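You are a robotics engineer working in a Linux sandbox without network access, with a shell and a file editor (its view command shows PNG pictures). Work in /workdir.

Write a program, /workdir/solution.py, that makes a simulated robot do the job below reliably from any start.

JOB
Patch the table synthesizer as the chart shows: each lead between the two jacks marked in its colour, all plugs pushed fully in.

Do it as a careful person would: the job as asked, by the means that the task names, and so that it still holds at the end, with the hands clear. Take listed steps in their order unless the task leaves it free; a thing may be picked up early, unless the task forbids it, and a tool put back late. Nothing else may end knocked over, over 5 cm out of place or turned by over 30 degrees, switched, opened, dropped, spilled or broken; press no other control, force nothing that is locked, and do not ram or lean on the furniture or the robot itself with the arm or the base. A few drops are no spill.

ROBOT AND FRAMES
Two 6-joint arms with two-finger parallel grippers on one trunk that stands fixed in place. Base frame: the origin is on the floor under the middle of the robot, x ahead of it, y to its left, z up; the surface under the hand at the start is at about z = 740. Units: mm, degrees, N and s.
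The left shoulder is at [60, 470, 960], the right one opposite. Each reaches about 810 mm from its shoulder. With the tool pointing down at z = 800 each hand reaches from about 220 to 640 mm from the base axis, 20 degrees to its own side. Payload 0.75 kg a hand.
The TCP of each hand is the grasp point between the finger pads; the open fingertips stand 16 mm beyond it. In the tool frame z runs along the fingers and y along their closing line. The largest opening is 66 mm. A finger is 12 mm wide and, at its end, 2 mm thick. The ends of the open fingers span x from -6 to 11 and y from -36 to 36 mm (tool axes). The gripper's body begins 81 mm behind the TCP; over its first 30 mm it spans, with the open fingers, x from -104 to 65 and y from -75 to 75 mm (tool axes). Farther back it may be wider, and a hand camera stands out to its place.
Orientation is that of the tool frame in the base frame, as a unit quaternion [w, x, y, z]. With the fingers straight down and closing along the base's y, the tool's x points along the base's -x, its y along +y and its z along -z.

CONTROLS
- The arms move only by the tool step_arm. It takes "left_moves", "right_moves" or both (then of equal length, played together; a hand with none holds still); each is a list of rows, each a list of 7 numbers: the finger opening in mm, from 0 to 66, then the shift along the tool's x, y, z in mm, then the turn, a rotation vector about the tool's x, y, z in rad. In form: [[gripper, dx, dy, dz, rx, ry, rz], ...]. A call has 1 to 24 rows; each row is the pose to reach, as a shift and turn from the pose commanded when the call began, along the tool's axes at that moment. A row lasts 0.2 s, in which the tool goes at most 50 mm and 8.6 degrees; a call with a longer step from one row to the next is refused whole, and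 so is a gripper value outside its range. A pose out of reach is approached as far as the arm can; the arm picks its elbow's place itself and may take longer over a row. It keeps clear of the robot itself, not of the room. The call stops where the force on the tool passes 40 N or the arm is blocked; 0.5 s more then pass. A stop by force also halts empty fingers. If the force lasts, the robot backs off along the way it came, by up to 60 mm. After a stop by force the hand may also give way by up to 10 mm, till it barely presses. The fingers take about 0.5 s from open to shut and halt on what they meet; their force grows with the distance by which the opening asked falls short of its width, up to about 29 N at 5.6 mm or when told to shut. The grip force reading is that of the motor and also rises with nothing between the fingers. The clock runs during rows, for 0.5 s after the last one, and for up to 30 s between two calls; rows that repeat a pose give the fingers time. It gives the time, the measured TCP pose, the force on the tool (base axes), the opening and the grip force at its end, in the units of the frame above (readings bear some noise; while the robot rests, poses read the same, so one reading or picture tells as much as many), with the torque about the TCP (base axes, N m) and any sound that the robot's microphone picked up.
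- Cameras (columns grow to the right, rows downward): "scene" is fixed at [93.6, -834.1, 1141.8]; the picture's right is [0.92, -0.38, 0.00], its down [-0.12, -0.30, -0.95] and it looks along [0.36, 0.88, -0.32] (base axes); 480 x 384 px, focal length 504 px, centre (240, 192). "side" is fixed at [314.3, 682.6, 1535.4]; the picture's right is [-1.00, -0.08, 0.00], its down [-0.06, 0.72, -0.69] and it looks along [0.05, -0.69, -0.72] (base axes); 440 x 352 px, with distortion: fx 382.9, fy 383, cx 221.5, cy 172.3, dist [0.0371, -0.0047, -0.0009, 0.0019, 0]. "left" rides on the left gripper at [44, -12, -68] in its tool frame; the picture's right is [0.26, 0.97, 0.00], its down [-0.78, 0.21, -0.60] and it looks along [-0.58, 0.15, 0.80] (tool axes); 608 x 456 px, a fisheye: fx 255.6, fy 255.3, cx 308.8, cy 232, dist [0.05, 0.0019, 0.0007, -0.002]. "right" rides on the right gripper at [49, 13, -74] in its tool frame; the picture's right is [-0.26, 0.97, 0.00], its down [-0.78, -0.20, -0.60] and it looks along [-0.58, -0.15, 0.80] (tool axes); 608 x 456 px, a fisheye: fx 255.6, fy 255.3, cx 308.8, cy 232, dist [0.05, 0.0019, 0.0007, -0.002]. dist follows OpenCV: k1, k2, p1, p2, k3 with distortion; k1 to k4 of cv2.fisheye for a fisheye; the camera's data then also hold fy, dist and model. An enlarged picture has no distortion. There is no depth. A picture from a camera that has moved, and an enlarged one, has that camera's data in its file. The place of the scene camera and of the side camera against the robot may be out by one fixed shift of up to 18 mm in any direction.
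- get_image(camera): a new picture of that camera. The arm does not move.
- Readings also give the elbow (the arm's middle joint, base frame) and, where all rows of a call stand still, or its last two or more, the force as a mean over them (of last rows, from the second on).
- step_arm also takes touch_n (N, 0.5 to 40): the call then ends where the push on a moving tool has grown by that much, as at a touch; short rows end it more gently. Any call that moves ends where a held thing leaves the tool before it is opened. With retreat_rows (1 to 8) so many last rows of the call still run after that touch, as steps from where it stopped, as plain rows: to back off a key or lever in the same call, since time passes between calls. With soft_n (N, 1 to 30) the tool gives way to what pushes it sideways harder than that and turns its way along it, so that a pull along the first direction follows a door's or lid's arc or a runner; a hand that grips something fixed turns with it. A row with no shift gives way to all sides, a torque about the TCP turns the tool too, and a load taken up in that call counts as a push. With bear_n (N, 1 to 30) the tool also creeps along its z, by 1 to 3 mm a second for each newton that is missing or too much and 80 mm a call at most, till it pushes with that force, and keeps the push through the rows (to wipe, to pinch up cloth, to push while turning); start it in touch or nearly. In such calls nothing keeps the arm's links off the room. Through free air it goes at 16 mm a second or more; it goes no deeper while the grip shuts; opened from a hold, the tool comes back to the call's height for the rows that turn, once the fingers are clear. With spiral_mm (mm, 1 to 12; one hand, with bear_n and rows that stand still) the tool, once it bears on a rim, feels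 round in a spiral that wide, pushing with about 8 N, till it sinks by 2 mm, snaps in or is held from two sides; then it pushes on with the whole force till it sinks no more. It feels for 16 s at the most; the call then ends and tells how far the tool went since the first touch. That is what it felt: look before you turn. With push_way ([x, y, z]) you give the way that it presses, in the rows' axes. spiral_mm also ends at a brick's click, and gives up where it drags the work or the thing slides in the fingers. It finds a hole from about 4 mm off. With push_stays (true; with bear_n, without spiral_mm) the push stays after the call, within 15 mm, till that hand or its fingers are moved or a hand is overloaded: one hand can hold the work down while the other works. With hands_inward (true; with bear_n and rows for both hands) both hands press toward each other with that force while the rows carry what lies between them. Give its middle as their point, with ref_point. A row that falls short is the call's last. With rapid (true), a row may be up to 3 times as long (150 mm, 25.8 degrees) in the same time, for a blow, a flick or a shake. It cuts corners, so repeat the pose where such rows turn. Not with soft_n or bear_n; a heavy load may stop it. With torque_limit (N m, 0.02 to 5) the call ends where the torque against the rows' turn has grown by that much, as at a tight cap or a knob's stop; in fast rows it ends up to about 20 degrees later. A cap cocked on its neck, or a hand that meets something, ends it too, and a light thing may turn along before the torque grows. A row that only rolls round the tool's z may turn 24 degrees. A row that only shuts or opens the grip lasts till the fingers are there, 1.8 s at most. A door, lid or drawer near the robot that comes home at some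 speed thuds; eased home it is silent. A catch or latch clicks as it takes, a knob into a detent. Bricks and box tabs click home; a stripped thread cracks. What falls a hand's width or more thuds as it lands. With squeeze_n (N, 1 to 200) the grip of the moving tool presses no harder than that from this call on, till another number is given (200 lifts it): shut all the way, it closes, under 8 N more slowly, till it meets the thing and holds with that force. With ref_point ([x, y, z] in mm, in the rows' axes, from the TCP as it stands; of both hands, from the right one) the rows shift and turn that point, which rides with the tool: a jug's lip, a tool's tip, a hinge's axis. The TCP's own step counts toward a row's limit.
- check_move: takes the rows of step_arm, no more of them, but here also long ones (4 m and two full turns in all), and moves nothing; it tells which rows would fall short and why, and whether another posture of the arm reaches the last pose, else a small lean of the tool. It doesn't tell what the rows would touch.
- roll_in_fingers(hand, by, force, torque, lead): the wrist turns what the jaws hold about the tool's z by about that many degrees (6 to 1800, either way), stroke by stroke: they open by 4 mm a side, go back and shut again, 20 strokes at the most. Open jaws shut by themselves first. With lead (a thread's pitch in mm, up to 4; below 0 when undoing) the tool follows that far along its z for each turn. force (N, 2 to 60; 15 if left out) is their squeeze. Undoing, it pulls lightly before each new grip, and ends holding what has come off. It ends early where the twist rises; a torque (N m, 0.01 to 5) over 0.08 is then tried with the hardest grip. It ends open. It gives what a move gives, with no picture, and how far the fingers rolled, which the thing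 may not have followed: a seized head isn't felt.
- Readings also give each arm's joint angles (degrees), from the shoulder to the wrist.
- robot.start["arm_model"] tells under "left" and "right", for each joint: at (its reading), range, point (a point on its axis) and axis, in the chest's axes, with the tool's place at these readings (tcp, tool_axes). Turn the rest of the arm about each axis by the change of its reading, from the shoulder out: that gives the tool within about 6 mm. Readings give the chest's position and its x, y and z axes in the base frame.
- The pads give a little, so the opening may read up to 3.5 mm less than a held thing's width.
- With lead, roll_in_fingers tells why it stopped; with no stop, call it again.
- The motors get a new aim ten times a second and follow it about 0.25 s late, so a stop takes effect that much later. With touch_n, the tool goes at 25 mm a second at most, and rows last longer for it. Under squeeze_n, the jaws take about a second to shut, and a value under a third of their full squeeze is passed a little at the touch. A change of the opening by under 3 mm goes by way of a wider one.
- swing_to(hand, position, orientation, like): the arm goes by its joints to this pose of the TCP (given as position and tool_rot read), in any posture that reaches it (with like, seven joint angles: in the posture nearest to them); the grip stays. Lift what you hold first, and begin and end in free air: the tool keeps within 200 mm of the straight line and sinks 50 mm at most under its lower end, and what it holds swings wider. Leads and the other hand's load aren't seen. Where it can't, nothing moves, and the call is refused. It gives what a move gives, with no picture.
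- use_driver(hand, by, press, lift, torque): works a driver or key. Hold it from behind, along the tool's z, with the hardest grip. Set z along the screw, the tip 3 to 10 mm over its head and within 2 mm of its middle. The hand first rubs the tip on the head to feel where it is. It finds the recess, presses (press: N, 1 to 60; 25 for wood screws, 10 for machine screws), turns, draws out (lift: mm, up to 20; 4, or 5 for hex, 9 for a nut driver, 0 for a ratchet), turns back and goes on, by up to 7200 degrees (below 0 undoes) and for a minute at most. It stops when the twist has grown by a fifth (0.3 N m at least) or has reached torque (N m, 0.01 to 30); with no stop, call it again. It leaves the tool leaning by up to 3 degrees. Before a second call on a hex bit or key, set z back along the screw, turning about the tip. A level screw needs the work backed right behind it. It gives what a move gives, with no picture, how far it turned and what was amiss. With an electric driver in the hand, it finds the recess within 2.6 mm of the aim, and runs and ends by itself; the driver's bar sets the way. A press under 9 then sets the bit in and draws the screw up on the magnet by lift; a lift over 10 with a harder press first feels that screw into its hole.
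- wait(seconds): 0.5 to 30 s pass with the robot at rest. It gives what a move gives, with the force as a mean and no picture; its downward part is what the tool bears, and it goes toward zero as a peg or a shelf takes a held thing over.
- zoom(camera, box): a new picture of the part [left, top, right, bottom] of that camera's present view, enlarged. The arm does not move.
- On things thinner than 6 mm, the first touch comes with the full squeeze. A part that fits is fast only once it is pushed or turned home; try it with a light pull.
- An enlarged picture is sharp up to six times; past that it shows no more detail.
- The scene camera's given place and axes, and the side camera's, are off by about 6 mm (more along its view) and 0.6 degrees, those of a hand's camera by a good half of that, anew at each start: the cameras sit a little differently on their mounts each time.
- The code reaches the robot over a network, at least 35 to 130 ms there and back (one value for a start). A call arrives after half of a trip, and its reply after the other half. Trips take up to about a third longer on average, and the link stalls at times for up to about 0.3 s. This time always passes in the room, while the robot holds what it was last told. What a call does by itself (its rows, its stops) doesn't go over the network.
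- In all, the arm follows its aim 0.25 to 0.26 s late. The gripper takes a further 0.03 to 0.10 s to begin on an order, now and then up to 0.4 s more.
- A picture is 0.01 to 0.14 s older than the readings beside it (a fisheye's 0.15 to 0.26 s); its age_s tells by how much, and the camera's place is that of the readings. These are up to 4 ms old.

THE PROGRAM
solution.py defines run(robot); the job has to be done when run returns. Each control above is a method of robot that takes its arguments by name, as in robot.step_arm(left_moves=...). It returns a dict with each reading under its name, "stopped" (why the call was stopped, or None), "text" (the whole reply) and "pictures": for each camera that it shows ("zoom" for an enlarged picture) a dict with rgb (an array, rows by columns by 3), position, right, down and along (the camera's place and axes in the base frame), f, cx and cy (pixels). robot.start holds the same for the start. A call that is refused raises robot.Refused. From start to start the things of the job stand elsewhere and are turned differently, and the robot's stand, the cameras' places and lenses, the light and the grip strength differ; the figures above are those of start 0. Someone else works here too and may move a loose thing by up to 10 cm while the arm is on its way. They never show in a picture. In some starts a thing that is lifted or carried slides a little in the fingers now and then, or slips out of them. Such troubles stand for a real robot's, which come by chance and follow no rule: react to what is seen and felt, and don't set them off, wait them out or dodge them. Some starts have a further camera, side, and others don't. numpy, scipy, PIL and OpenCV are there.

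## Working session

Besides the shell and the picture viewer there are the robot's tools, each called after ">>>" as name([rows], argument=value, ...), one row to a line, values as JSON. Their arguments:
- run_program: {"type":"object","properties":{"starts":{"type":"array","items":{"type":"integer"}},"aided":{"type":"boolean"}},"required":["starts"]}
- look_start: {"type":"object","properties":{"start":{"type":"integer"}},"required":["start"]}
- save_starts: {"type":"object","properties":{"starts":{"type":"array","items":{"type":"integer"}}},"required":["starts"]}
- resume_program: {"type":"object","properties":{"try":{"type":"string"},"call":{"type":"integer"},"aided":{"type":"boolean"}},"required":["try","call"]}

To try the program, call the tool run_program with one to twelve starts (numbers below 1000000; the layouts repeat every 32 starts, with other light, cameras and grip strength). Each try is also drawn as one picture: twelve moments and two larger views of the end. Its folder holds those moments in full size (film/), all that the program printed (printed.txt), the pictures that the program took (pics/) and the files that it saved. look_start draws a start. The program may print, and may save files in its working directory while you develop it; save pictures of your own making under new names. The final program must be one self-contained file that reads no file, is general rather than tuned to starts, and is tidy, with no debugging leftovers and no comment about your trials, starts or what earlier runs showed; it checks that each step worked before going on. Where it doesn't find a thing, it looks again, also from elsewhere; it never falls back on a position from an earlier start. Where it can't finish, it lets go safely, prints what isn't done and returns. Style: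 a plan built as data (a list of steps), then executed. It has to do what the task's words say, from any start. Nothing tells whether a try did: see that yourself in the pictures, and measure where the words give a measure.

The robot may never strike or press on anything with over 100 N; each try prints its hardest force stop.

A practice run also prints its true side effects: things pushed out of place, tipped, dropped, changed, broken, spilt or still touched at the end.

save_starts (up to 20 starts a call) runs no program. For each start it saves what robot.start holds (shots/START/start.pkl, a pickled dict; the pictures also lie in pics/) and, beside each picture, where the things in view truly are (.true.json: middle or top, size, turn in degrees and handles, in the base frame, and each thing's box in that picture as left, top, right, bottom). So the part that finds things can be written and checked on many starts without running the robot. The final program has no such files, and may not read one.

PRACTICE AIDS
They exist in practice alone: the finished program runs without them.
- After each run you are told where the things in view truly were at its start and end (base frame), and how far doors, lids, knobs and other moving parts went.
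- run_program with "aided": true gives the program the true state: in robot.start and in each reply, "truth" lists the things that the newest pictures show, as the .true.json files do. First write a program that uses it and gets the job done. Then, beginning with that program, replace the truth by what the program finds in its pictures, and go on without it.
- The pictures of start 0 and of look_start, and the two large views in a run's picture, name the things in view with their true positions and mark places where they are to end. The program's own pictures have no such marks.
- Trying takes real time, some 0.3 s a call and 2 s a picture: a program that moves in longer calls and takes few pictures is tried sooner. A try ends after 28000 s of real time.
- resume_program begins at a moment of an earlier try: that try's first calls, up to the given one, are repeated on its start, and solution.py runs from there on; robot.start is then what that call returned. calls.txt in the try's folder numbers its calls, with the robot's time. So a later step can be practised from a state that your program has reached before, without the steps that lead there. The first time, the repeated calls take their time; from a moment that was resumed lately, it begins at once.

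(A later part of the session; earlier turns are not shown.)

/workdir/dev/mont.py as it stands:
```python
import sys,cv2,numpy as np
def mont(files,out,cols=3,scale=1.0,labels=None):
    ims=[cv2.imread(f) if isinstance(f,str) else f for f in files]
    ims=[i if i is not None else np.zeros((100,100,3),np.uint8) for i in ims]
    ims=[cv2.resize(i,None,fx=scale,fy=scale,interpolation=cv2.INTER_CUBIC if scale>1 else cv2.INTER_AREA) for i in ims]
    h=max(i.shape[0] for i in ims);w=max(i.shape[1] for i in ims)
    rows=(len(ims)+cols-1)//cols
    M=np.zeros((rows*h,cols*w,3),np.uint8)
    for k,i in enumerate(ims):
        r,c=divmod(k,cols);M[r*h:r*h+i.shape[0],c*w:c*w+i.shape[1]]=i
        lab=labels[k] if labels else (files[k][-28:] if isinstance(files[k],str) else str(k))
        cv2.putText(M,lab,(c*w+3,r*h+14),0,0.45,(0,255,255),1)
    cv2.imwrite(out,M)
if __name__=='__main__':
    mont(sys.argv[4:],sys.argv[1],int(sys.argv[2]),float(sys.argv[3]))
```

>>> run_program(starts=[2], aided=true)

```text
start 2: the program ran to its end; ended at 5 s after 9 calls; force stops 0; side effects: none; picture: runs/004_start2/film.png
truly, at the start (base frame, mm): red patch lead middle [494.0, -340.0, 743.0]; red plug middle [444.0, -259.0, 746.0], turned 140.0 degrees; red plug middle [479.0, -243.0, 746.0], turned 46.0 degrees; yellow patch lead middle [457.0, 396.0, 743.0]; yellow plug middle [447.0, 300.0, 746.0], turned 54.0 degrees; yellow plug middle [484.0, 303.0, 746.0], turned 121.0 degrees; pink patch lead middle [650.0, 288.0, 743.0]; pink plug middle [629.0, 194.0, 746.0], turned 13.0 degrees; pink plug middle [666.0, 192.0, 746.0], turned 160.0 degrees; green patch lead middle [388.0, -327.0, 743.0]; green plug middle [364.0, -233.0, 746.0], turned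 24.0 degrees; green plug middle [402.0, -231.0, 746.0], turned 172.0 degrees; purple patch lead middle [668.0, -315.0, 743.0]; purple plug middle [616.0, -233.0, 746.0], turned 177.0 degrees; purple plug middle [652.0, -219.0, 746.0], turned 42.0 degrees; blue patch lead middle [362.0, 337.0, 743.0]
truly, at the end (base frame, mm): red patch lead middle [494.0, -340.0, 743.0]; red plug middle [444.0, -259.0, 746.0], turned 140.0 degrees; red plug middle [479.0, -243.0, 746.0], turned 46.0 degrees; yellow patch lead middle [457.0, 396.0, 743.0]; yellow plug middle [447.0, 300.0, 746.0], turned 54.0 degrees; yellow plug middle [484.0, 303.0, 746.0], turned 121.0 degrees; pink patch lead middle [650.0, 288.0, 743.0]; pink plug middle [629.0, 194.0, 746.0], turned 13.0 degrees; pink plug middle [666.0, 192.0, 746.0], turned 160.0 degrees; green patch lead middle [388.0, -327.0, 743.0]; green plug middle [364.0, -233.0, 746.0], turned 24.0 degrees; green plug middle [402.0, -231.0, 746.0], turned 172.0 degrees; purple patch lead middle [668.0, -315.0, 743.0]; purple plug middle [616.0, -233.0, 746.0], turned 177.0 degrees; purple plug middle [652.0, -219.0, 746.0], turned 42.0 degrees; blue patch lead middle [362.0, 337.0, 743.0]
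 -340.0, 743.0], 'corners': [[451.0, -281.0, 746.0], [501.0, -397.0, 742.0], [528.0, -389.0, 742.0], [488.0, -265.0, 746.0]], 'top_z': 746.0}, {'name': 'red plug', 'centre': [444.0, -259.0, 746.0], 'size': [12.0, 12.0, 50.0], 'yaw': 140.0, 'tilt': 90, 'foot_top_z': [740.0, 752.0]}, {'name': 'red plug', 'centre': [479.0, -243.0, 746.0], 'size': [12.0, 12.0, 50.0], 'yaw': 46.0, 'tilt': 90, 'foot_top_z': [740.0, 752.0]}, {'name': 'yellow patch lead', 'centre': [457.0, 396.0, 743.0], 'corners': [[435.0, 451.0, 742.0], [445.0, 323.0, 746.0], [482.0, 326.0, 746.0], [467.0, 451.0, 742.0]], 'top_z': 746.0}, {'name': 'yellow plug', 'centre': [447.0, 300.0, 746.0], 'size': [12.0, 12.0, 50.0], 'yaw': 54.0, 'tilt': 90, 'foot_top_z': [740.0, 752.0]}, {'name': 'yellow plug', 'centre': [484.0, 303.0, 746.0], 'size': [12.0, 12.0, 50.0], 'yaw': 121.0, 'tilt': 90, 'foot_top_z': [740.0, 752.0]}, {'name': 'pink patch lead', 'centre': [650.0, 288.0, 743.0], 'corners': [[629.0, 217.0, 746.0], [667.0, 215.0, 746.0], [667.0, 349.0, 742.0], [638.0, 350.0, 742.0]], 'top_z': 746.0}, {'name': 'pink plug', 'centre': [629.0, 194.0, 746.0], 'size': [12.0, 12.0, 50.0], 'yaw': 13.0, 'tilt': 90, 'foot_top_z': [740.0, 752.0]}, {'name': 'pink plug', 'centre': [666.0, 192.0, 746.0], 'size': [12.0, 12.0, 50.0], 'yaw': 160.0, 'tilt': 90, 'foot_top_z': [740.0, 752.0]}, {'name': 'green patch lead', 'centre': [388.0, -327.0, 743.0], 'corners': [[365.0, -256.0, 746.0], [377.0, -388.0, 742.0], [409.0, -383.0, 742.0], [403.0, -254.0, 746.0]], 'top_z': 746.0}, {'name': 'green plug', 'centre': [364.0, -233.0, 746.0], 'size': [12.0, 12.0, 50.0], 'yaw': 24.0, 'tilt': 90, 'foot_top_z': [740.0, 752.0]}, {'name': 'green plug', 'centre': [402.0, -231.0, 746.0], 'size': [12.0, 12.0, 50.0], 'yaw': 172.0, 'tilt': 90, 'foot_top_z':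 [740.0, 752.0]}, {'name': 'purple patch lead', 'centre': [668.0, -315.0, 743.0], 'corners': [[624.0, -254.0, 746.0], [680.0, -376.0, 742.0], [703.0, -367.0, 742.0], [660.0, -241.0, 746.0]], 'top_z': 746.0}, {'name': 'purple plug', 'centre': [616.0, -233.0, 746.0], 'size': [12.0, 12.0, 50.0], 'yaw': 177.0, 'tilt': 90, 'foot_top_z': [740.0, 752.0]}, {'name': 'purple plug', 'centre': [652.0, -219.0, 746.0], 'size': [12.0, 12.0, 50.0], 'yaw': 42.0, 'tilt': 90, 'foot_top_z': [740.0, 752.0]}, {'name': 'blue patch lead', 'centre': [362.0, 337.0, 743.0], 'corners': [[340.0, 396.0, 742.0], [351.0, 263.0, 746.0], [389.0, 268.0, 746.0], [370.0, 399.0, 742.0]], 'top_z': 746.0}]
8.326619863510132
```

```bash
cd /workdir; ls -R runs/004_start2; cat runs/004_start2/calls.txt; cut -c1-900 runs/004_start2/printed.txt
```

```text
runs/004_start2:
calls.txt
film
film.png
pics
printed.txt
solution.py

runs/004_start2/film:
00_0s.png
01_0s.png
02_0s.png
03_0s.png
04_0s.png
05_0s.png
06_5s.png
07_5s.png
08_5s.png
09_5s.png
10_5s.png
11_5s.png

runs/004_start2/pics:
000_left.json
000_left.png
000_right.json
000_right.png
000_scene.json
000_scene.png
000_side.json
000_side.png
001_zoom.json
001_zoom.png
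002_zoom.json
002_zoom.png
003_zoom.json
003_zoom.png
004_zoom.json
004_zoom.png
006_left.json
006_left.png
007_zoom.json
007_zoom.png
1 0.1 s zoom
2 0.2 s zoom
3 0.3 s zoom
4 0.4 s zoom
5 3.0 s step_arm
6 3.1 s get_image
7 3.2 s zoom
8 4.8 s wait
9 4.8 s check_move
/workdir/runs/004_start2 ['.link', 'solution.py', 'printed.txt', 'pics'] ['Refused', 'start']
[{'name': 'red patch lead', 'centre': [494.0, -340.0, 743.0], 'corners': [[451.0, -281.0, 746.0], [501.0, -397.0, 742.0], [528.0, -389.0, 742.0], [488.0, -265.0, 746.0]], 'top_z': 746.0}, {'name': 'red plug', 'centre': [444.0, -259.0, 746.0], 'size': [12.0, 12.0, 50.0], 'yaw': 140.0, 'tilt': 90, 'foot_top_z': [740.0, 752.0]}, {'name': 'red plug', 'centre': [479.0, -243.0, 746.0], 'size': [12.0, 12.0, 50.0], 'yaw': 46.0, 'tilt': 90, 'foot_top_z': [740.0, 752.0]}, {'name': 'yellow patch lead', 'centre': [457.0, 396.0, 743.0], 'corners': [[435.0, 451.0, 742.0], [445.0, 323.0, 746.0], [482.0, 326.0, 746.0], [467.0, 451.0, 742.0]], 'top_z': 746.0}, {'name': 'yellow plug', 'centre': [447.0, 300.0, 746.0], 'size': [12.0, 12.0, 50.0], 'yaw': 54.0, 'tilt': 90, 'foot_top_z': [740.0, 752.0]}, {'name': 'yellow plug', 'centre': [484.0, 303.0, 746.0], 'size': [12.0, 12.0, 50.0], 'yaw': 121.0, 'tilt': 
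{'stopped': None, '2.00 times; it has an f, cx and cy of its own': ''}
TEXT 2.00 times; it has an f, cx and cy of its own
 pic zoom {'position': array([  82.9,  740.4, 1403.5]), 'right': array([-0.8308, -0.5565,  0.    ]), 'down': array([-0.3298,  0.4923, -0.8055]), 'along': array([ 0.4483, -0.6693, -0.5925]), 'f': 1007.4, 'cx': 480.0, 'cy': 344.0, 'age_s': 0.041, 'rgb': (384, 480, 3)}
truth [{'name': 'red patch lead', 'centre': [494.0, -340.0, 743.0], 'corners': [[451.0, -281.0, 746.0], [501.0, -397.0, 742.0], [528.0, -389.0, 742.0], [488.0, -265.0, 746.0]], 'top_z': 746.0}, {'name': 'red plug', 'centre': [444.0, -259.0, 746.0], 'size': [12.0, 12.0, 50.0], 'yaw': 140.0, 'tilt': 90, 'foot_top_z': [740.0, 752.0]}, {'name': 'red plug', 'centre': [479.0, -243.0, 746.0], 'size': [12.0, 12.0, 50.0], 'yaw': 46.0, 'tilt': 90, 'foot_top_z': [740.0, 752.0]}, {'name': 'yellow patch lead', 'centre': [457.0, 396.0, 743.0], 'corners': [[435.0, 451.0, 742.0], [445.0, 323.0, 746.0], [482.0, 326.0, 746.0], [467.0, 451.0, 742.0]], 'top_z': 746.0}, {'name': 'yellow plug', 'centre': [447.0, 300.0, 746.0], 'size': [12.0, 12.0, 50.0], 'yaw': 54.0, 'tilt': 90, 'foot_top_z': [740.0, 752.0]}, {'name': 'yellow plug', 'centre': [484.0, 303.0, 746.0], 'size': [12.0, 12.0, 50.0], 'yaw': 121.0, 't
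0.7104277610778809
[{'name': 'red patch lead', 'centre': [494.0, -340.0, 743.0], 'corners': [[451.0, -281.0, 746.0], [501.0, -397.0, 742.0], [528.0, -389.0, 742.0], [488.0, -265.0, 746.0]], 'top_z': 746.0}, {'name': 'red plug', 'centre': [444.0, -259.0, 746.0], 'size': [12.0, 12.0, 50.0], 'yaw': 140.0, 'tilt': 90, 'foot_top_z': [740.0, 752.0]}, {'name': 'red plug', 'centre': [479.0, -243.0, 746.0], 'size': [12.0, 12.0, 50.0], 'yaw': 46.0, 'tilt': 90, 'foot_top_z': [740.0, 752.0]}, {'name': 'yellow patch lead', 'centre': [457.0, 396.0, 743.0], 'corners': [[435.0, 451.0, 742.0], [445.0, 323.0, 746.0], [482.0, 326.0, 746.0], [467.0, 451.0, 742.0]], 'top_z': 746.0}, {'name': 'yellow plug', 'centre': [447.0, 300.0, 746.0], 'size': [12.0, 12.0, 50.0], 'yaw': 54.0, 'tilt': 90, 'foot_top_z': [740.0, 752.0]}, {'name': 'yellow plug', 'centre': [484.0, 303.0, 746.0], 'size': [12.0, 12.0, 50.0], 'yaw': 121.0, 'tilt': 
1.1366045475006104
[{'name': 'red patch lead', 'centre': [494.0, -340.0, 743.0], 'corners': [[451.0, -281.0, 746.0], [501.0, -397.0, 742.0], [528.0, -389.0, 742.0], [488.0, -265.0, 746.0]], 'top_z': 746.0}, {'name': 'red plug', 'centre': [444.0, -259.0, 746.0], 'size': [12.0, 12.0, 50.0], 'yaw': 140.0, 'tilt': 90, 'foot_top_z': [740.0, 752.0]}, {'name': 'red plug', 'centre': [479.0, -243.0, 746.0], 'size': [12.0, 12.0, 50.0], 'yaw': 46.0, 'tilt': 90, 'foot_top_z': [740.0, 752.0]}, {'name': 'yellow patch lead', 'centre': [457.0, 396.0, 743.0], 'corners': [[435.0, 451.0, 742.0], [445.0, 323.0, 746.0], [482.0, 326.0, 746.0], [467.0, 451.0, 742.0]], 'top_z': 746.0}, {'name': 'yellow plug', 'centre': [447.0, 300.0, 746.0], 'size': [12.0, 12.0, 50.0], 'yaw': 54.0, 'tilt': 90, 'foot_top_z': [740.0, 752.0]}, {'name': 'yellow plug', 'centre': [484.0, 303.0, 746.0], 'size': [12.0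, 12.0, 50.0], 'yaw': 121.0, 'tilt': 
1.60910964012146
{'stopped': None, '2.11 times; it has an f, cx and cy of its own': ''}
TEXT 2.11 times; it has an f, cx and cy of its own
 pic zoom {'position': array([ 232.4,   63.5, 1125.4]), 'right': array([-0.2545,  0.967 ,  0.009 ]), 'down': array([0.7801, 0.1997, 0.5928]), 'along': array([ 0.5715,  0.1579, -0.8053]), 'f': 539.3, 'cx': 329.6, 'cy': 466.6, 'age_s': 0.185, 'rgb': (608, 608, 3)}
truth [{'name': 'red patch lead', 'centre': [494.0, -340.0, 743.0], 'corners': [[451.0, -281.0, 746.0], [501.0, -397.0, 742.0], [528.0, -389.0, 742.0], [488.0, -265.0, 746.0]], 'top_z': 746.0}, {'name': 'red plug', 'centre': [444.0, -259.0, 746.0], 'size': [12.0, 12.0, 50.0], 'yaw': 140.0, 'tilt': 90, 'foot_top_z': [740.0, 752.0]}, {'name': 'red plug', 'centre': [479.0, -243.0, 746.0], 'size': [12.0, 12.0, 50.0], 'yaw': 46.0, 'tilt': 90, 'foot_top_z': [740.0, 752.0]}, {'name': 'yellow patch lead', 'centre': [457.0, 396.0, 743.0], 'corners': [[435.0, 451.0, 742.0], [445.0, 323.0, 746.0], [482.0, 326.0, 746.0], [467.0, 451.0, 742.0]], 'top_z': 746.0}, {'name': 'yellow plug', 'centre': [447.0, 300.0, 746.0], 'size': [12.0, 12.0, 50.0], 'yaw': 54.0, 'tilt': 90, 'foot_top_z': [740.0, 752.0]}, {'name': 'yellow plug', 'centre': [484.0, 303.0, 746.0], 'size': [12.0, 12.0, 50.0], 'yaw': 121.0, 't
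2.7271831035614014
{'stopped': None, 'clock': 3.0, 'left_position': [278.9, 77.3, 960.2], 'left_tool_rot': [0.0, 0.002, 1.0, 0.001], 'left_wrist_force': [-0.1, -0.3, 2.4], 'left_ft_torque': [0.08, 0.09, -0.02], 'left_finger_gap': 12.0, 'left_finger_force': 0.1, 'left_joint angles': [60.9, 19.6, 0.0, 82.5, 0.0, 78.0, 60.7], 'left_elbow': [136.0, 332.9, 1223.1], 'right_position': [386.3, -236.0, 1010.8], 'right_tool_rot': [-0.005, -0.001, 1.0, -0.003], 'right_wrist_force': [-1.3, -0.3, 0.0], 'right_ft_torque': [-0.01, 0.02, -0.02], 'right_finger_gap': 66.0, 'right_finger_force': 0.1, 'right_joint angles': [35.6, 9.1, 0.0, 87.8, 0.1, 83.8, 35.4], 'right_elbow': [146.0, -407.9, 1247.1], "left joints allow a turn about the tool's z of": [230.0, -110.0], 'chest position': [-0.0, -0.1, 960.0], 'chest axes': [[1.0, 0.0, 0.0], [0.0, 1.0, 0.0], [0.0, 0.0, 1.0]]}
TEXT clock: 3.0
left_position: [278.9, 77.3, 960.2]
left_tool_rot: [0.0, 0.002, 1.0, 0.001]
left_wrist_force: [-0.1, -0.3, 2.4]
left_ft_torque: [0.08, 0.09, -0.02]
left_finger_gap: 12.0
left_finger_force: 0.1
left_joint angles: [60.9, 19.6, 0.0, 82.5, 0.0, 78.0, 60.7]
left_elbow: [136.0, 332.9, 1223.1]
right_position: [386.3, -236.0, 1010.8]
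right_tool_rot: [-0.005, -0.001, 1.0, -0.003]
right_wrist_force: [-1.3, -0.3, 0.0]
right_ft_torque: [-0.01, 0.02, -0.02]
right_finger_gap: 66.0
right_finger_force: 0.1
right_joint angles: [35.6, 9.1, 0.0, 87.8, 0.1, 83.8, 35.4]
right_elbow: [146.0, -407.9, 1247.1]
left joints allow a turn about the tool's z of: [230.0, -110.0]
chest position: [-0.0, -0.1, 960.0]
chest axes: [[1.0, 0.0, 0.0], [0.0, 1.0, 0.0], [0.0, 0.0, 1.0]]
truth [{'name': 'red patch lead', 'centre': [494.0, -340.0, 743.0], 'corners': [[451.0, -281.0, 746.0], [501.0, -397.0, 742.0], [528.0, -389.0, 742.0], [488.0, -265.0, 746.0]], 'top_z': 746.0}, {'name': 'red plug', 'centre': [444.0, -259.0, 746.0], 'size': [12.0, 12.0, 50.0], 'yaw': 140.0, 'tilt': 90, 'foot_top_z': [740.0, 752.0]}, {'name': 'red plug', 'centre': [479.0, -243.0, 746.0], 'size': [12.0, 12.0, 50.0], 'yaw': 46.0, 'tilt': 90, 'foot_top_z': [740.0, 752.0]}, {'name': 'yellow patch lead', 'centre': [457.0, 396.0, 743.0], 'corners': [[435.0, 451.0, 742.0], [445.0, 323.0, 746.0], [482.0, 326.0, 746.0], [467.0, 451.0, 742.0]], 'top_z': 746.0}, {'name': 'yellow plug', 'centre': [447.0, 300.0, 746.0], 'size': [12.0, 12.0, 50.0], 'yaw': 54.0, 'tilt': 90, 'foot_top_z': [740.0, 752.0]}, {'name': 'yellow plug', 'centre': [484.0, 303.0, 746.0], 'size': [12.0, 12.0, 50.0], 'yaw': 121.0, 't
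4.544504642486572
{'stopped': None, 'taken': ''}
TEXT taken
 pic left {'position': array([ 231.2,   64.4, 1033.4]), 'right': array([-2.533e-01,  9.674e-01, -4.000e-04]), 'down': array([0.7772, 0.2038, 0.5955]), 'along': array([ 0.5761,  0.1505, -0.8034]), 'f': 255.6, 'cx': 308.8, 'cy': 232.0, 'fy': 255.3, 'dist': array([ 0.05  ,  0.0019,  0.0007, -0.002 ]), 'model': 'fisheye', 'age_s': 0.192, 'rgb': (456, 608, 3)}
truth [{'name': 'red patch lead', 'centre': [494.0, -340.0, 743.0], 'corners': [[451.0, -281.0, 746.0], [501.0, -397.0, 742.0], [528.0, -389.0, 742.0], [488.0, -265.0, 746.0]], 'top_z': 746.0}, {'name': 'red plug', 'centre': [444.0, -259.0, 746.0], 'size': [12.0, 12.0, 50.0], 'yaw': 140.0, 'tilt': 90, 'foot_top_z': [740.0, 752.0]}, {'name': 'red plug', 'centre': [479.0, -243.0, 746.0], 'size': [12.0, 12.0, 50.0], 'yaw': 46.0, 'tilt': 90, 'foot_top_z': [740.0, 752.0]}, {'name': 'yellow patch lead', 'centre': [457.0, 396.0, 743.0], 'corners': [[435.0, 451.0, 742.0], [445.0, 323.0, 746.0], [482.0, 326.0, 746.0], [467.0, 451.0, 742.0]], 'top_z': 746.0}, {'name': 'yellow plug', 'centre': [447.0, 300.0, 746.0], 'size': [12.0, 12.0, 50.0], 'yaw': 54.0, 'tilt': 90, 'foot_top_z': [740.0, 752.0]}, {'name': 'yellow plug', 'centre': [484.0, 303.0, 746.0], 'size': [12.0, 12.0, 50.0], 'yaw': 121.0, 't
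5.741444826126099
259.4 (608, 608, 3)
6.9339494705200195
{'stopped': None, 'clock': 4.8, 'left_position': [278.7, 77.7, 959.5], 'left_tool_rot': [0.0, 0.002, 1.0, 0.002], 'left_wrist_force': [0.6, -0.9, 1.9], 'left_mean force': [0.63, -0.45, 2.08], 'left_ft_torque': [0.1, 0.06, -0.02], 'left_finger_gap': 12.0, 'left_finger_force': 0.2, 'left_joint angles': [60.9, 19.6, 0.0, 82.6, 0.0, 78.0, 60.7], 'left_elbow': [136.0, 332.9, 1223.1], 'right_position': [386.3, -236.0, 1010.8], 'right_tool_rot': [-0.005, -0.001, 1.0, -0.003], 'right_wrist_force': [0.7, 0.1, -0.2], 'right_mean force': [-0.37, -0.42, -0.23], 'right_ft_torque': [0.04, 0.0, 0.04], 'right_finger_gap': 66.0, 'right_finger_force': 0.0, 'right_joint angles': [35.6, 9.1, 0.0, 87.8, 0.1, 83.8, 35.4], 'right_elbow': [146.0, -407.9, 1247.1], 'chest position': [-0.0, -0.1, 960.0], 'chest axes': [[1.0, 0.0, 0.0], [0.0, 1.0, 0.0], [0.0, 0.0, 1.0]]}
TEXT clock: 4.8
left_position: [278.7, 77.7, 959.5]
left_tool_rot: [0.0, 0.002, 1.0, 0.002]
left_wrist_force: [0.6, -0.9, 1.9]
left_mean force: [0.63, -0.45, 2.08]
left_ft_torque: [0.1, 0.06, -0.02]
left_finger_gap: 12.0
left_finger_force: 0.2
left_joint angles: [60.9, 19.6, 0.0, 82.6, 0.0, 78.0, 60.7]
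left_elbow: [136.0, 332.9, 1223.1]
right_position: [386.3, -236.0, 1010.8]
right_tool_rot: [-0.005, -0.001, 1.0, -0.003]
right_wrist_force: [0.7, 0.1, -0.2]
right_mean force: [-0.37, -0.42, -0.23]
right_ft_torque: [0.04, 0.0, 0.04]
right_finger_gap: 66.0
right_finger_force: 0.0
right_joint angles: [35.6, 9.1, 0.0, 87.8, 0.1, 83.8, 35.4]
right_elbow: [146.0, -407.9, 1247.1]
chest position: [-0.0, -0.1, 960.0]
chest axes: [[1.0, 0.0, 0.0], [0.0, 1.0, 0.0], [0.0, 0.0, 1.0]]
truth [{'name': 'red patch lead', 'centre': [494.0, -340.0, 743.0], 'corners': [[451.0, -281.0, 746.0], [501.0, -397.0, 742.0], [528.0, -389.0, 742.0], [488.0, -265.0, 746.0]], 'top_z': 746.0}, {'name': 'red plug', 'centre': [444.0, -259.0, 746.0], 'size': [12.0, 12.0, 50.0], 'yaw': 140.0, 'tilt': 90, 'foot_top_z': [740.0, 752.0]}, {'name': 'red plug', 'centre': [479.0, -243.0, 746.0], 'size': [12.0, 12.0, 50.0], 'yaw': 46.0, 'tilt': 90, 'foot_top_z': [740.0, 752.0]}, {'name': 'yellow patch lead', 'centre': [457.0, 396.0, 743.0], 'corners': [[435.0, 451.0, 742.0], [445.0, 323.0, 746.0], [482.0, 326.0, 746.0], [467.0, 451.0, 742.0]], 'top_z': 746.0}, {'name': 'yellow plug', 'centre': [447.0, 300.0, 746.0], 'size': [12.0, 12.0, 50.0], 'yaw': 54.0, 'tilt': 90, 'foot_top_z': [740.0, 752.0]}, {'name': 'yellow plug', 'centre': [484.0, 303.0, 746.0], 'size': [12.0, 12.0, 50.0], 'yaw': 121.0, 't
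8.167035579681396
{'stopped': None, 'every row is in reach': ''}
TEXT every row is in reach
truth [{'name': 'red patch lead', 'centre': [494.0, -340.0, 743.0], 'corners': [[451.0, -281.0, 746.0], [501.0, -397.0, 742.0], [528.0, -389.0, 742.0], [488.0, -265.0, 746.0]], 'top_z': 746.0}, {'name': 'red plug', 'centre': [444.0, -259.0, 746.0], 'size': [12.0, 12.0, 50.0], 'yaw': 140.0, 'tilt': 90, 'foot_top_z': [740.0, 752.0]}, {'name': 'red plug', 'centre': [479.0, -243.0, 746.0], 'size': [12.0, 12.0, 50.0], 'yaw': 46.0, 'tilt': 90, 'foot_top_z': [740.0, 752.0]}, {'name': 'yellow patch lead', 'centre': [457.0, 396.0, 743.0], 'corners': [[435.0, 451.0, 742.0], [445.0, 323.0, 746.0], [482.0, 326.0, 746.0], [467.0, 451.0, 742.0]], 'top_z': 746.0}, {'name': 'yellow plug', 'centre': [447.0, 300.0, 746.0], 'size': [12.0, 12.0, 50.0], 'yaw': 54.0, 'tilt': 90, 'foot_top_z': [740.0, 752.0]}, {'name': 'yellow plug', 'centre': [484.0, 303.0, 746.0], 'size': [12.0, 12.0, 50.0], 'yaw': 121.0, 't
8.326619863510132
```

View /workdir/runs/004_start2/film.png

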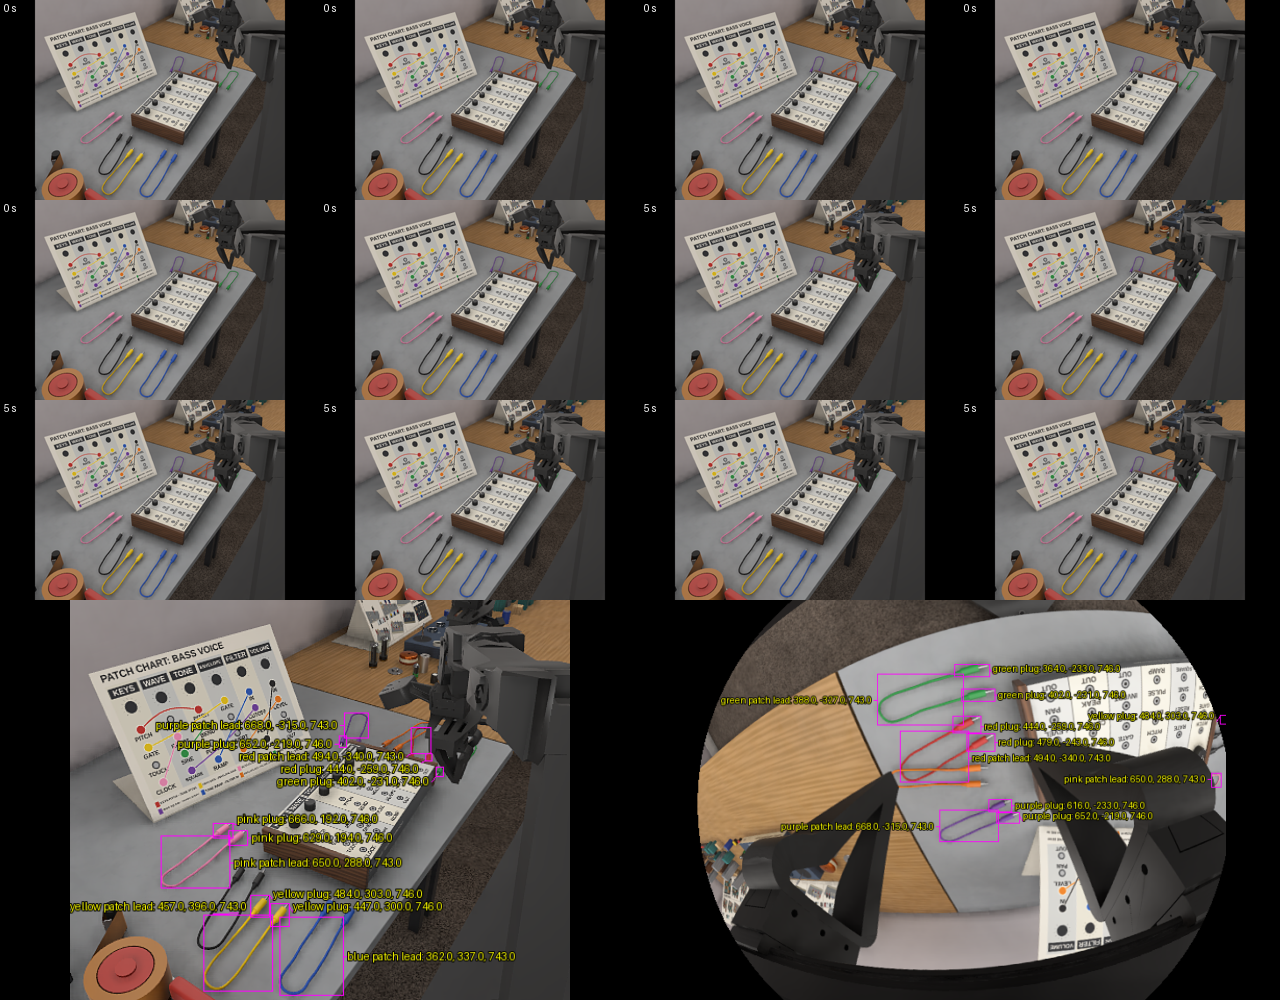

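```bash
cd /workdir; python3 dev/mont.py view/a.png 3 1 runs/004_start2/pics/00[1-7]*.png
```

```text
(no output)
```

View /workdir/view/a.png

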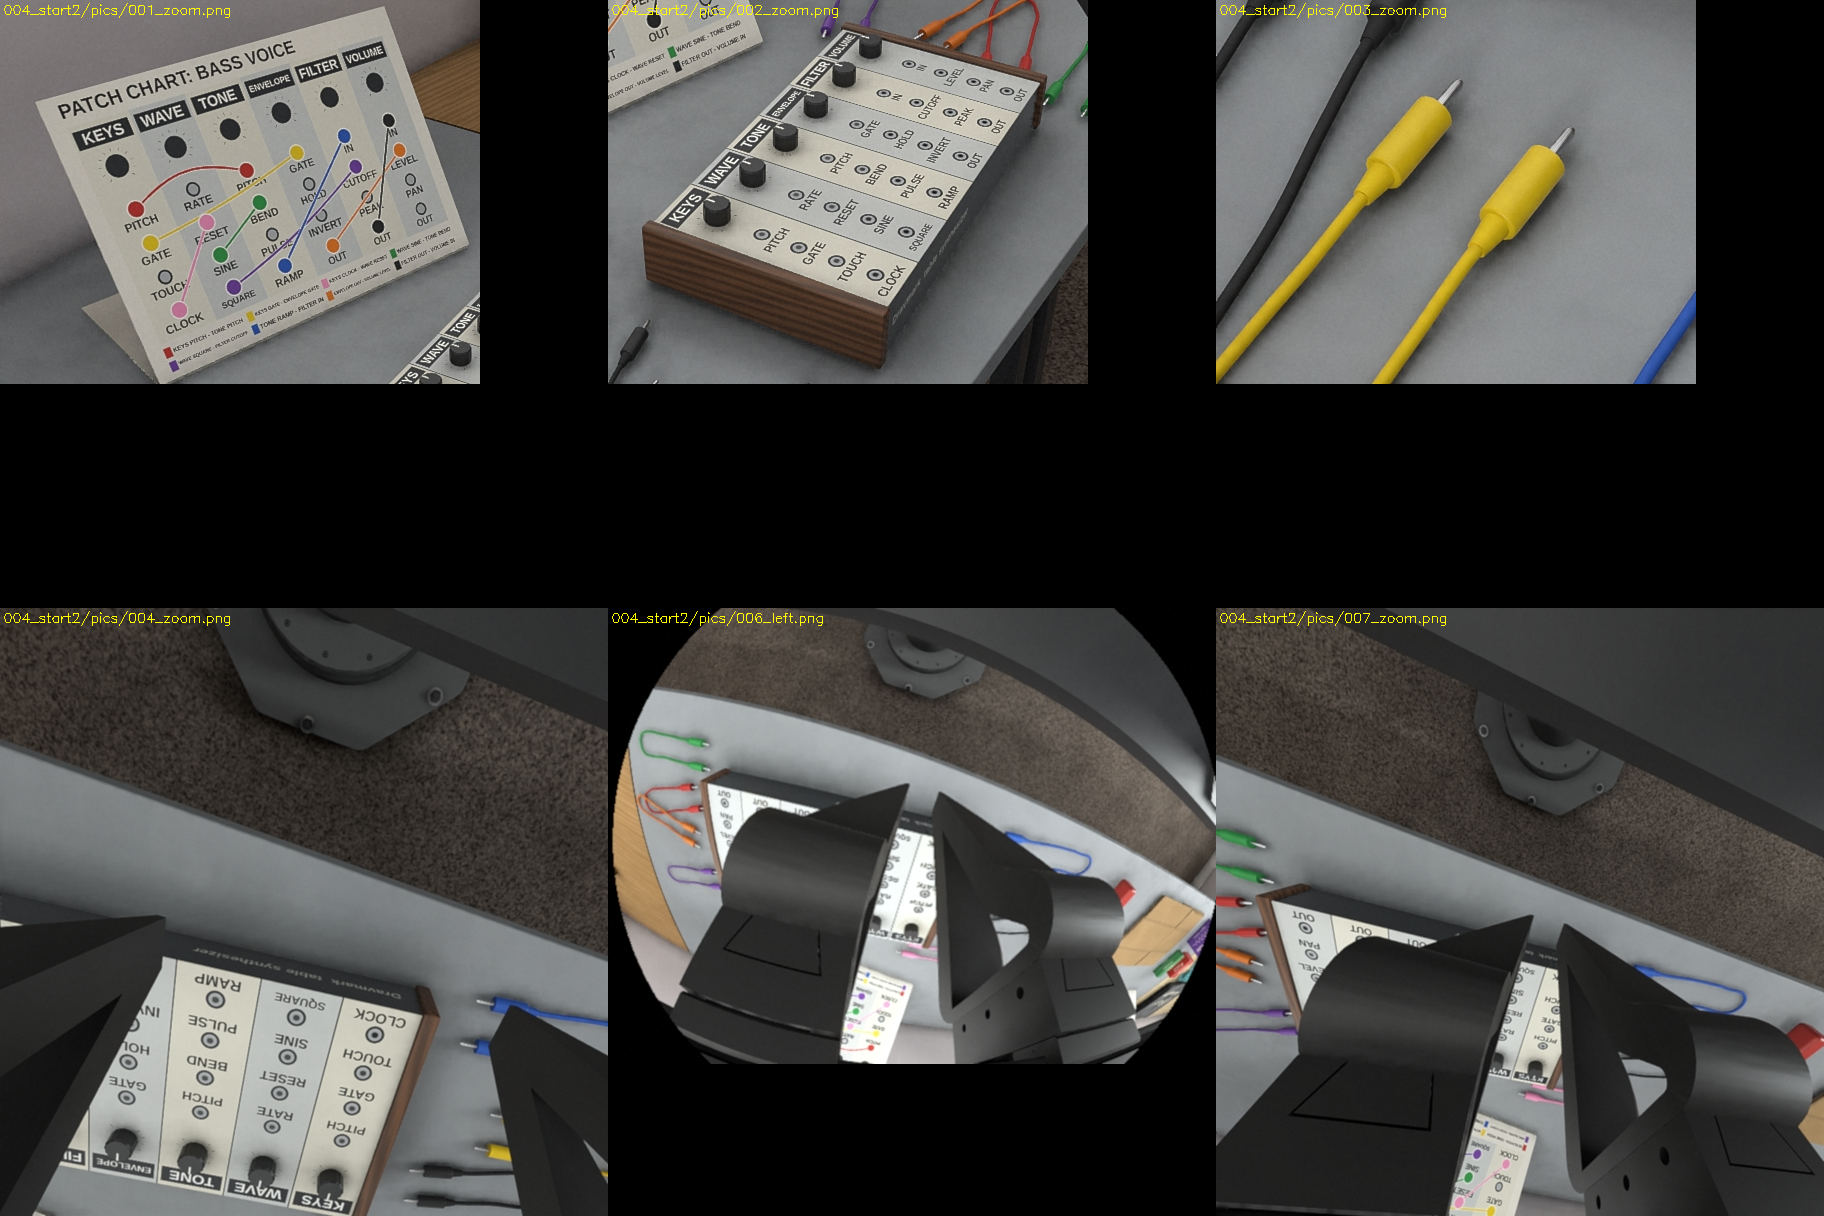

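```bash
cd /workdir; cat > dev/lib0.py <<'E'
import time, os, pickle, numpy as np, cv2
from scipy.spatial.transform import Rotation as Rot
np.set_printoptions(precision=2,suppress=True,linewidth=200)
def unit(v): v=np.asarray(v,float); return v/np.linalg.norm(v)
def qR(q): return Rot.from_quat([q[1],q[2],q[3],q[0]]).as_matrix()
def rv(v): return Rot.from_rotvec(v).as_matrix()
def logR(R): return Rot.from_matrix(R).as_rotvec()
DOWN=np.diag([-1.,1,-1])
def proj(p,X):
    d=np.asarray(X,float)-p['position']; x,y,z=d@p['right'],d@p['down'],d@p['along']
    if p.get('model')=='fisheye':
        r=np.hypot(x,y);t=np.arctan2(r,z);k=p['dist'];td=t*(1+k[0]*t**2+k[1]*t**4+k[2]*t**6+k[3]*t**8)
        return np.array([p['cx']+p['f']*td*x/r,p['cy']+p['fy']*td*y/r])
    return np.array([p['cx']+p['f']*x/z,p['cy']+p['f']*y/z])
class Bot:
    def __init__(s,robot):
        s.r=robot; s.last=robot.start; s.cams=dict(robot.start['pictures']); s.log=[]
        s.cmd={h:s.pose(h) for h in('left','right')}; s.grip={h:66 for h in('left','right')}
    def pose(s,h): return np.array(s.last[h+'_position']),qR(s.last[h+'_tool_rot'])
    def go(s,h,p=None,R=None,g=None,step=40,hold=0,**kw):
        p0,R0=s.cmd[h]; p=p0 if p is None else np.array(p,float); R=R0 if R is None else R
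        if g is not None: s.grip[h]=g
        d=R0.T@(p-p0); w=logR(R0.T@R)
        n=int(max(1,np.ceil(np.linalg.norm(d)/step),np.ceil(np.degrees(np.linalg.norm(w))/8)))
        rows=[[s.grip[h],*(d*i/n),*(w*i/n)] for i in range(1,n+1)]
        rows+=[rows[-1]]*hold
        t=time.time()
        s.last=s.r.step_arm(**{h+'_moves':[[float(x) for x in r] for r in rows]},**kw)
        s.cmd[h]=(p,R)
        pm,Rm=s.pose(h)
        print(h,'t',s.last['clock'],'real %.1f'%(time.time()-t),'cmd',p,'err',pm-p,np.degrees(logR(Rm@R.T)),'F',s.last[h+'_wrist_force'],'gap',s.last[h+'_finger_gap'],s.last[h+'_finger_force'],s.last['stopped'],list(s.last['pictures']))
        s.log.append((h,p,R,{k:v for k,v in s.last.items() if k!='pictures'}))
        return s.last
    def watch(s,X,size,cam='scene'):
        p=s.cams[cam];u=proj(p,X);r=size/2*p['f']/((np.array(X)-p['position'])@p['along'])
        H,W=p['rgb'].shape[:2]
        b=[max(0,u[0]-r*1.25),max(0,u[1]-r),min(W,u[0]+r*1.25),min(H,u[1]+r)]
        try: return s.r.zoom(camera=cam,box=[int(x) for x in b])
        except s.r.Refused as e: print('refused',e)
    def save(s): pickle.dump(s.log,open('log.pkl','wb'))
E
python3 -c "
import pickle,json
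d=pickle.load(open('shots/14/start.pkl','rb'))
for c in('scene','side'): print({k:v for k,v in d['pictures'][c].items() if k!='rgb'})
for t in json.load(open('shots/14/pics/000_scene.true.json'))['things']: print(t)
"
cat dev/lib0.py > solution.py; cat >> solution.py <<'E'
def run(robot):
    b=Bot(robot); c=b.cams['scene']
    P=np.array([380.,250,830]); v=unit((P-c['position'])*[1,1,0]); a=np.arctan2(v[1],v[0])+np.pi/2
    b.go('right',[330,-300,1050],DOWN)
    b.go('left',P,rv([0,0,a])@DOWN,g=12,hold=2); b.watch(P+[0,0,70],220); b.watch(P+[0,0,25],110)
    b.go('left',P,rv([0,0,a-np.pi/2])@DOWN,hold=2); b.watch(P+[0,0,70],220); b.watch(P+[0,0,25],110)
    b.go('left',P,DOWN,hold=2)
    for ax in range(3):
        for d in (2,4,6,8,12,16,14,12,10,8,6,4,2,0):
            b.go('left',P+np.eye(3)[ax]*d)
    b.save()
E
```

```text
{'position': array([  96.9,  852.7, 1064. ]), 'right': array([-0.9339, -0.3576,  0.    ]), 'down': array([-0.0932,  0.2433, -0.9655]), 'along': array([ 0.3453, -0.9016, -0.2606]), 'f': 527.5, 'cx': 240.0, 'cy': 192.0, 'age_s': 0.049}
{'position': array([ 663.6,  481.8, 1625.9]), 'right': array([-0.7885,  0.6151,  0.    ]), 'down': array([ 0.5075,  0.6506, -0.565 ]), 'along': array([-0.3475, -0.4455, -0.8251]), 'f': 340.1, 'cx': 221.5, 'cy': 172.3, 'fy': 340.1, 'dist': array([ 0.0371, -0.0047, -0.0009,  0.0019,  0.    ]), 'model': 'radial', 'age_s': 0.032}
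{'name': 'red patch lead', 'centre': [432.0, -313.0, 744.0], 'corners': [[400.0, -247.0, 746.0], [430.0, -370.0, 746.0], [457.0, -369.0, 743.0], [434.0, -240.0, 746.0]], 'top_z': 747.0}
{'name': 'red plug', 'centre': [394.0, -225.0, 746.0], 'size': [12.0, 12.0, 50.0], 'yaw': -165.0, 'tilt': 90, 'foot_top_z': [739.0, 753.0]}
{'name': 'red plug', 'centre': [429.0, -217.0, 746.0], 'size': [12.0, 12.0, 50.0], 'yaw': -168.0, 'tilt': 90, 'foot_top_z': [739.0, 753.0]}
{'name': 'yellow patch lead', 'centre': [458.0, 392.0, 745.0], 'corners': [[424.0, 333.0, 746.0], [445.0, 321.0, 745.0], [492.0, 440.0, 745.0], [465.0, 448.0, 742.0]], 'top_z': 749.0, 'box': [51, 280, 147, 328]}
{'name': 'yellow plug', 'centre': [409.0, 316.0, 746.0], 'size': [12.0, 12.0, 50.0], 'yaw': -39.0, 'tilt': 90, 'foot_top_z': [739.0, 753.0], 'box': [146, 277, 182, 290]}
{'name': 'yellow plug', 'centre': [444.0, 298.0, 747.0], 'size': [12.0, 12.0, 50.0], 'yaw': -28.0, 'tilt': 94, 'foot_top_z': [738.0, 755.0], 'box': [136, 264, 159, 283]}
{'name': 'pink patch lead', 'centre': [537.0, 297.0, 743.0], 'corners': [[488.0, 337.0, 742.0], [567.0, 229.0, 746.0], [597.0, 252.0, 746.0], [512.0, 354.0, 742.0]], 'top_z': 746.0, 'box': [75, 243, 108, 288]}
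{'name': 'pink plug', 'centre': [580.0, 210.0, 746.0], 'size': [12.0, 12.0, 50.0], 'yaw': 142.0, 'tilt': 90, 'foot_top_z': [740.0, 752.0], 'box': [98, 232, 106, 245]}
{'name': 'pink plug', 'centre': [611.0, 233.0, 746.0], 'size': [12.0, 12.0, 50.0], 'yaw': -155.0, 'tilt': 90, 'foot_top_z': [740.0, 752.0], 'box': [73, 235, 81, 247]}
{'name': 'green patch lead', 'centre': [338.0, -338.0, 743.0], 'corners': [[308.0, -270.0, 746.0], [333.0, -400.0, 742.0], [364.0, -392.0, 742.0], [345.0, -264.0, 746.0]], 'top_z': 746.0, 'box': [320, 169, 337, 181]}
{'name': 'green plug', 'centre': [304.0, -247.0, 746.0], 'size': [12.0, 12.0, 50.0], 'yaw': 29.0, 'tilt': 90, 'foot_top_z': [740.0, 752.0], 'box': [330, 181, 336, 189]}
{'name': 'green plug', 'centre': [342.0, -241.0, 746.0], 'size': [12.0, 12.0, 50.0], 'yaw': 177.0, 'tilt': 90, 'foot_top_z': [740.0, 752.0]}
{'name': 'purple patch lead', 'centre': [558.0, -352.0, 743.0], 'corners': [[522.0, -403.0, 742.0], [544.0, -414.0, 742.0], [607.0, -296.0, 746.0], [573.0, -279.0, 746.0]], 'top_z': 746.0, 'box': [216, 161, 262, 169]}
{'name': 'purple plug', 'centre': [583.0, -258.0, 746.0], 'size': [12.0, 12.0, 50.0], 'yaw': 130.0, 'tilt': 90, 'foot_top_z': [740.0, 752.0]}
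{'name': 'purple plug', 'centre': [617.0, -275.0, 746.0], 'size': [12.0, 12.0, 50.0], 'yaw': -5.0, 'tilt': 90, 'foot_top_z': [740.0, 752.0], 'box': [200, 166, 217, 173]}
{'name': 'blue patch lead', 'centre': [342.0, 365.0, 743.0], 'corners': [[318.0, 293.0, 746.0], [354.0, 292.0, 746.0], [361.0, 424.0, 742.0], [332.0, 426.0, 742.0]], 'top_z': 746.0, 'box': [153, 282, 237, 342]}
```

>>> run_program(starts=[14])

```text
start 14: the program ran to its end; ended at 41 s after 50 calls; force stops 0; side effects: none; picture: runs/005_start14/film.png
truly, at the start (base frame, mm): red patch lead middle [432.0, -313.0, 744.0]; red plug middle [394.0, -225.0, 746.0], turned -165.0 degrees; red plug middle [429.0, -217.0, 746.0], turned -168.0 degrees; yellow patch lead middle [458.0, 392.0, 745.0]; yellow plug middle [409.0, 316.0, 746.0], turned -39.0 degrees; yellow plug middle [444.0, 298.0, 747.0], turned -28.0 degrees; pink patch lead middle [537.0, 297.0, 743.0]; pink plug middle [580.0, 210.0, 746.0], turned 142.0 degrees; pink plug middle [611.0, 233.0, 746.0], turned -155.0 degrees; green patch lead middle [338.0, -338.0, 743.0]; green plug middle [304.0, -247.0, 746.0], turned 29.0 degrees; green plug middle [342.0, -241.0, 746.0], turned 177.0 degrees; purple patch lead middle [558.0, -352.0, 743.0]; purple plug middle [583.0, -258.0, 746.0], turned 130.0 degrees; purple plug middle [617.0, -275.0, 746.0], turned -5.0 degrees; blue patch lead middle [342.0, 365.0, 743.0]
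truly, at the end (base frame, mm): red patch lead middle [432.0, -313.0, 744.0]; red plug middle [394.0, -225.0, 746.0], turned -165.0 degrees; red plug middle [429.0, -217.0, 746.0], turned -168.0 degrees; yellow patch lead middle [458.0, 392.0, 745.0]; yellow plug middle [409.0, 316.0, 746.0], turned -39.0 degrees; yellow plug middle [444.0, 298.0, 747.0], turned -28.0 degrees; pink patch lead middle [537.0, 297.0, 743.0]; pink plug middle [580.0, 210.0, 746.0], turned 142.0 degrees; pink plug middle [611.0, 233.0, 746.0], turned -155.0 degrees; green patch lead middle [338.0, -338.0, 743.0]; green plug middle [304.0, -247.0, 746.0], turned 29.0 degrees; green plug middle [342.0, -241.0, 746.0], turned 177.0 degrees; purple patch lead middle [558.0, -352.0, 743.0]; purple plug middle [583.0, -258.0, 746.0], turned 130.0 degrees; purple plug middle [617.0, -275.0, 746.0], turned -5.0 degrees; blue patch lead middle [342.0, 365.0, 743.0]
1.15 0.11] F [-0.1, 0.4, -1.6] gap 11.8 0.0 None []
left t 27.1 real 0.5 cmd [380. 260. 830.] err [-3.3  1.9 -6.3] [0.23 1.03 0.11] F [-0.8, 0.8, -1.9] gap 11.8 0.1 None []
left t 27.9 real 0.5 cmd [380. 258. 830.] err [-2.7  0.1 -4.4] [0.   0.69 0.11] F [-1.0, 0.8, -1.5] gap 11.8 0.1 None []
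left t 28.6 real 0.7 cmd [380. 256. 830.] err [-1.8  0.1 -3.1] [-0.11  0.46  0.11] F [-2.0, 0.5, -2.1] gap 11.8 0.0 None []
left t 29.4 real 0.5 cmd [380. 254. 830.] err [-2.3  0.3 -2.6] [-0.11  0.46  0.11] F [-1.7, 1.2, -0.7] gap 11.8 0.2 None []
left t 30.2 real 0.5 cmd [380. 252. 830.] err [-1.5  0.8 -1.4] [-0.23  0.46  0.11] F [-1.0, 1.0, -0.8] gap 11.8 0.0 None []
left t 30.9 real 0.5 cmd [380. 250. 830.] err [-1.3 -0.1  0.2] [-0.34  0.23  0.11] F [-1.8, 1.0, -0.9] gap 11.8 0.1 None []
left t 31.7 real 0.4 cmd [380. 250. 832.] err [-1.3 -0.2 -1.5] [-0.23  0.34  0.11] F [-2.8, 1.1, 0.4] gap 11.8 0.1 None []
left t 32.4 real 0.4 cmd [380. 250. 834.] err [-1.9  0.  -3. ] [-0.11  0.46  0.11] F [-2.5, 1.3, -1.0] gap 11.8 0.1 None []
left t 33.2 real 0.4 cmd [380. 250. 836.] err [-2.2 -0.2 -4.5] [0.   0.57 0.11] F [-1.2, 1.3, -1.5] gap 11.8 0.1 None []
left t 33.9 real 0.6 cmd [380. 250. 838.] err [-2.5  0.2 -5.9] [0.23 0.92 0.11] F [-1.6, 1.1, -2.1] gap 11.8 0.1 None []
left t 34.7 real 0.6 cmd [380. 250. 842.] err [-4.2  1.2 -9.6] [0.46 1.26 0.11] F [0.0, 1.0, -3.4] gap 11.8 0.0 None []
left t 35.4 real 0.4 cmd [380. 250. 846.] err [ -4.1   1.6 -10.3] [0.46 1.38 0.11] F [-0.5, -0.2, -3.9] gap 11.8 0.0 None []
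left t 36.2 real 0.5 cmd [380. 250. 844.] err [-3.9  1.3 -7.7] [0.46 1.26 0.11] F [1.4, -1.3, -2.6] gap 11.8 0.0 None []
left t 36.9 real 0.6 cmd [380. 250. 842.] err [-3.5  1.  -5.5] [0.34 1.15 0.11] F [1.7, -1.0, -2.0] gap 11.8 0.1 None []
left t 37.7 real 0.5 cmd [380. 250. 840.] err [-2.6  0.4 -3.2] [0.23 0.92 0.11] F [2.2, -0.6, -0.9] gap 11.8 0.1 None []
left t 38.4 real 0.5 cmd [380. 250. 838.] err [-1.8 -0.2 -1.5] [0.   0.69 0.11] F [-0.1, -1.2, -0.4] gap 11.8 0.2 None []
left t 39.2 real 0.8 cmd [380. 250. 836.] err [-0.4 -1.3  0.5] [-0.23  0.34  0.11] F [1.8, -1.4, 0.7] gap 11.8 0.1 None []
left t 40.0 real 0.6 cmd [380. 250. 834.] err [-0.2 -1.5  2.3] [-0.34  0.23  0.11] F [2.0, -0.7, 0.4] gap 11.8 0.0 None []
left t 40.7 real 0.6 cmd [380. 250. 832.] err [-0.4 -1.1  3. ] [-0.46  0.    0.11] F [1.8, -1.5, 1.9] gap 11.8 0.1 None []
left t 41.5 real 0.5 cmd [380. 250. 830.] err [ 0.2 -1.9  5.2] [-0.46 -0.23  0.11] F [1.5, 0.0, 1.3] gap 11.8 0.2 None []
```

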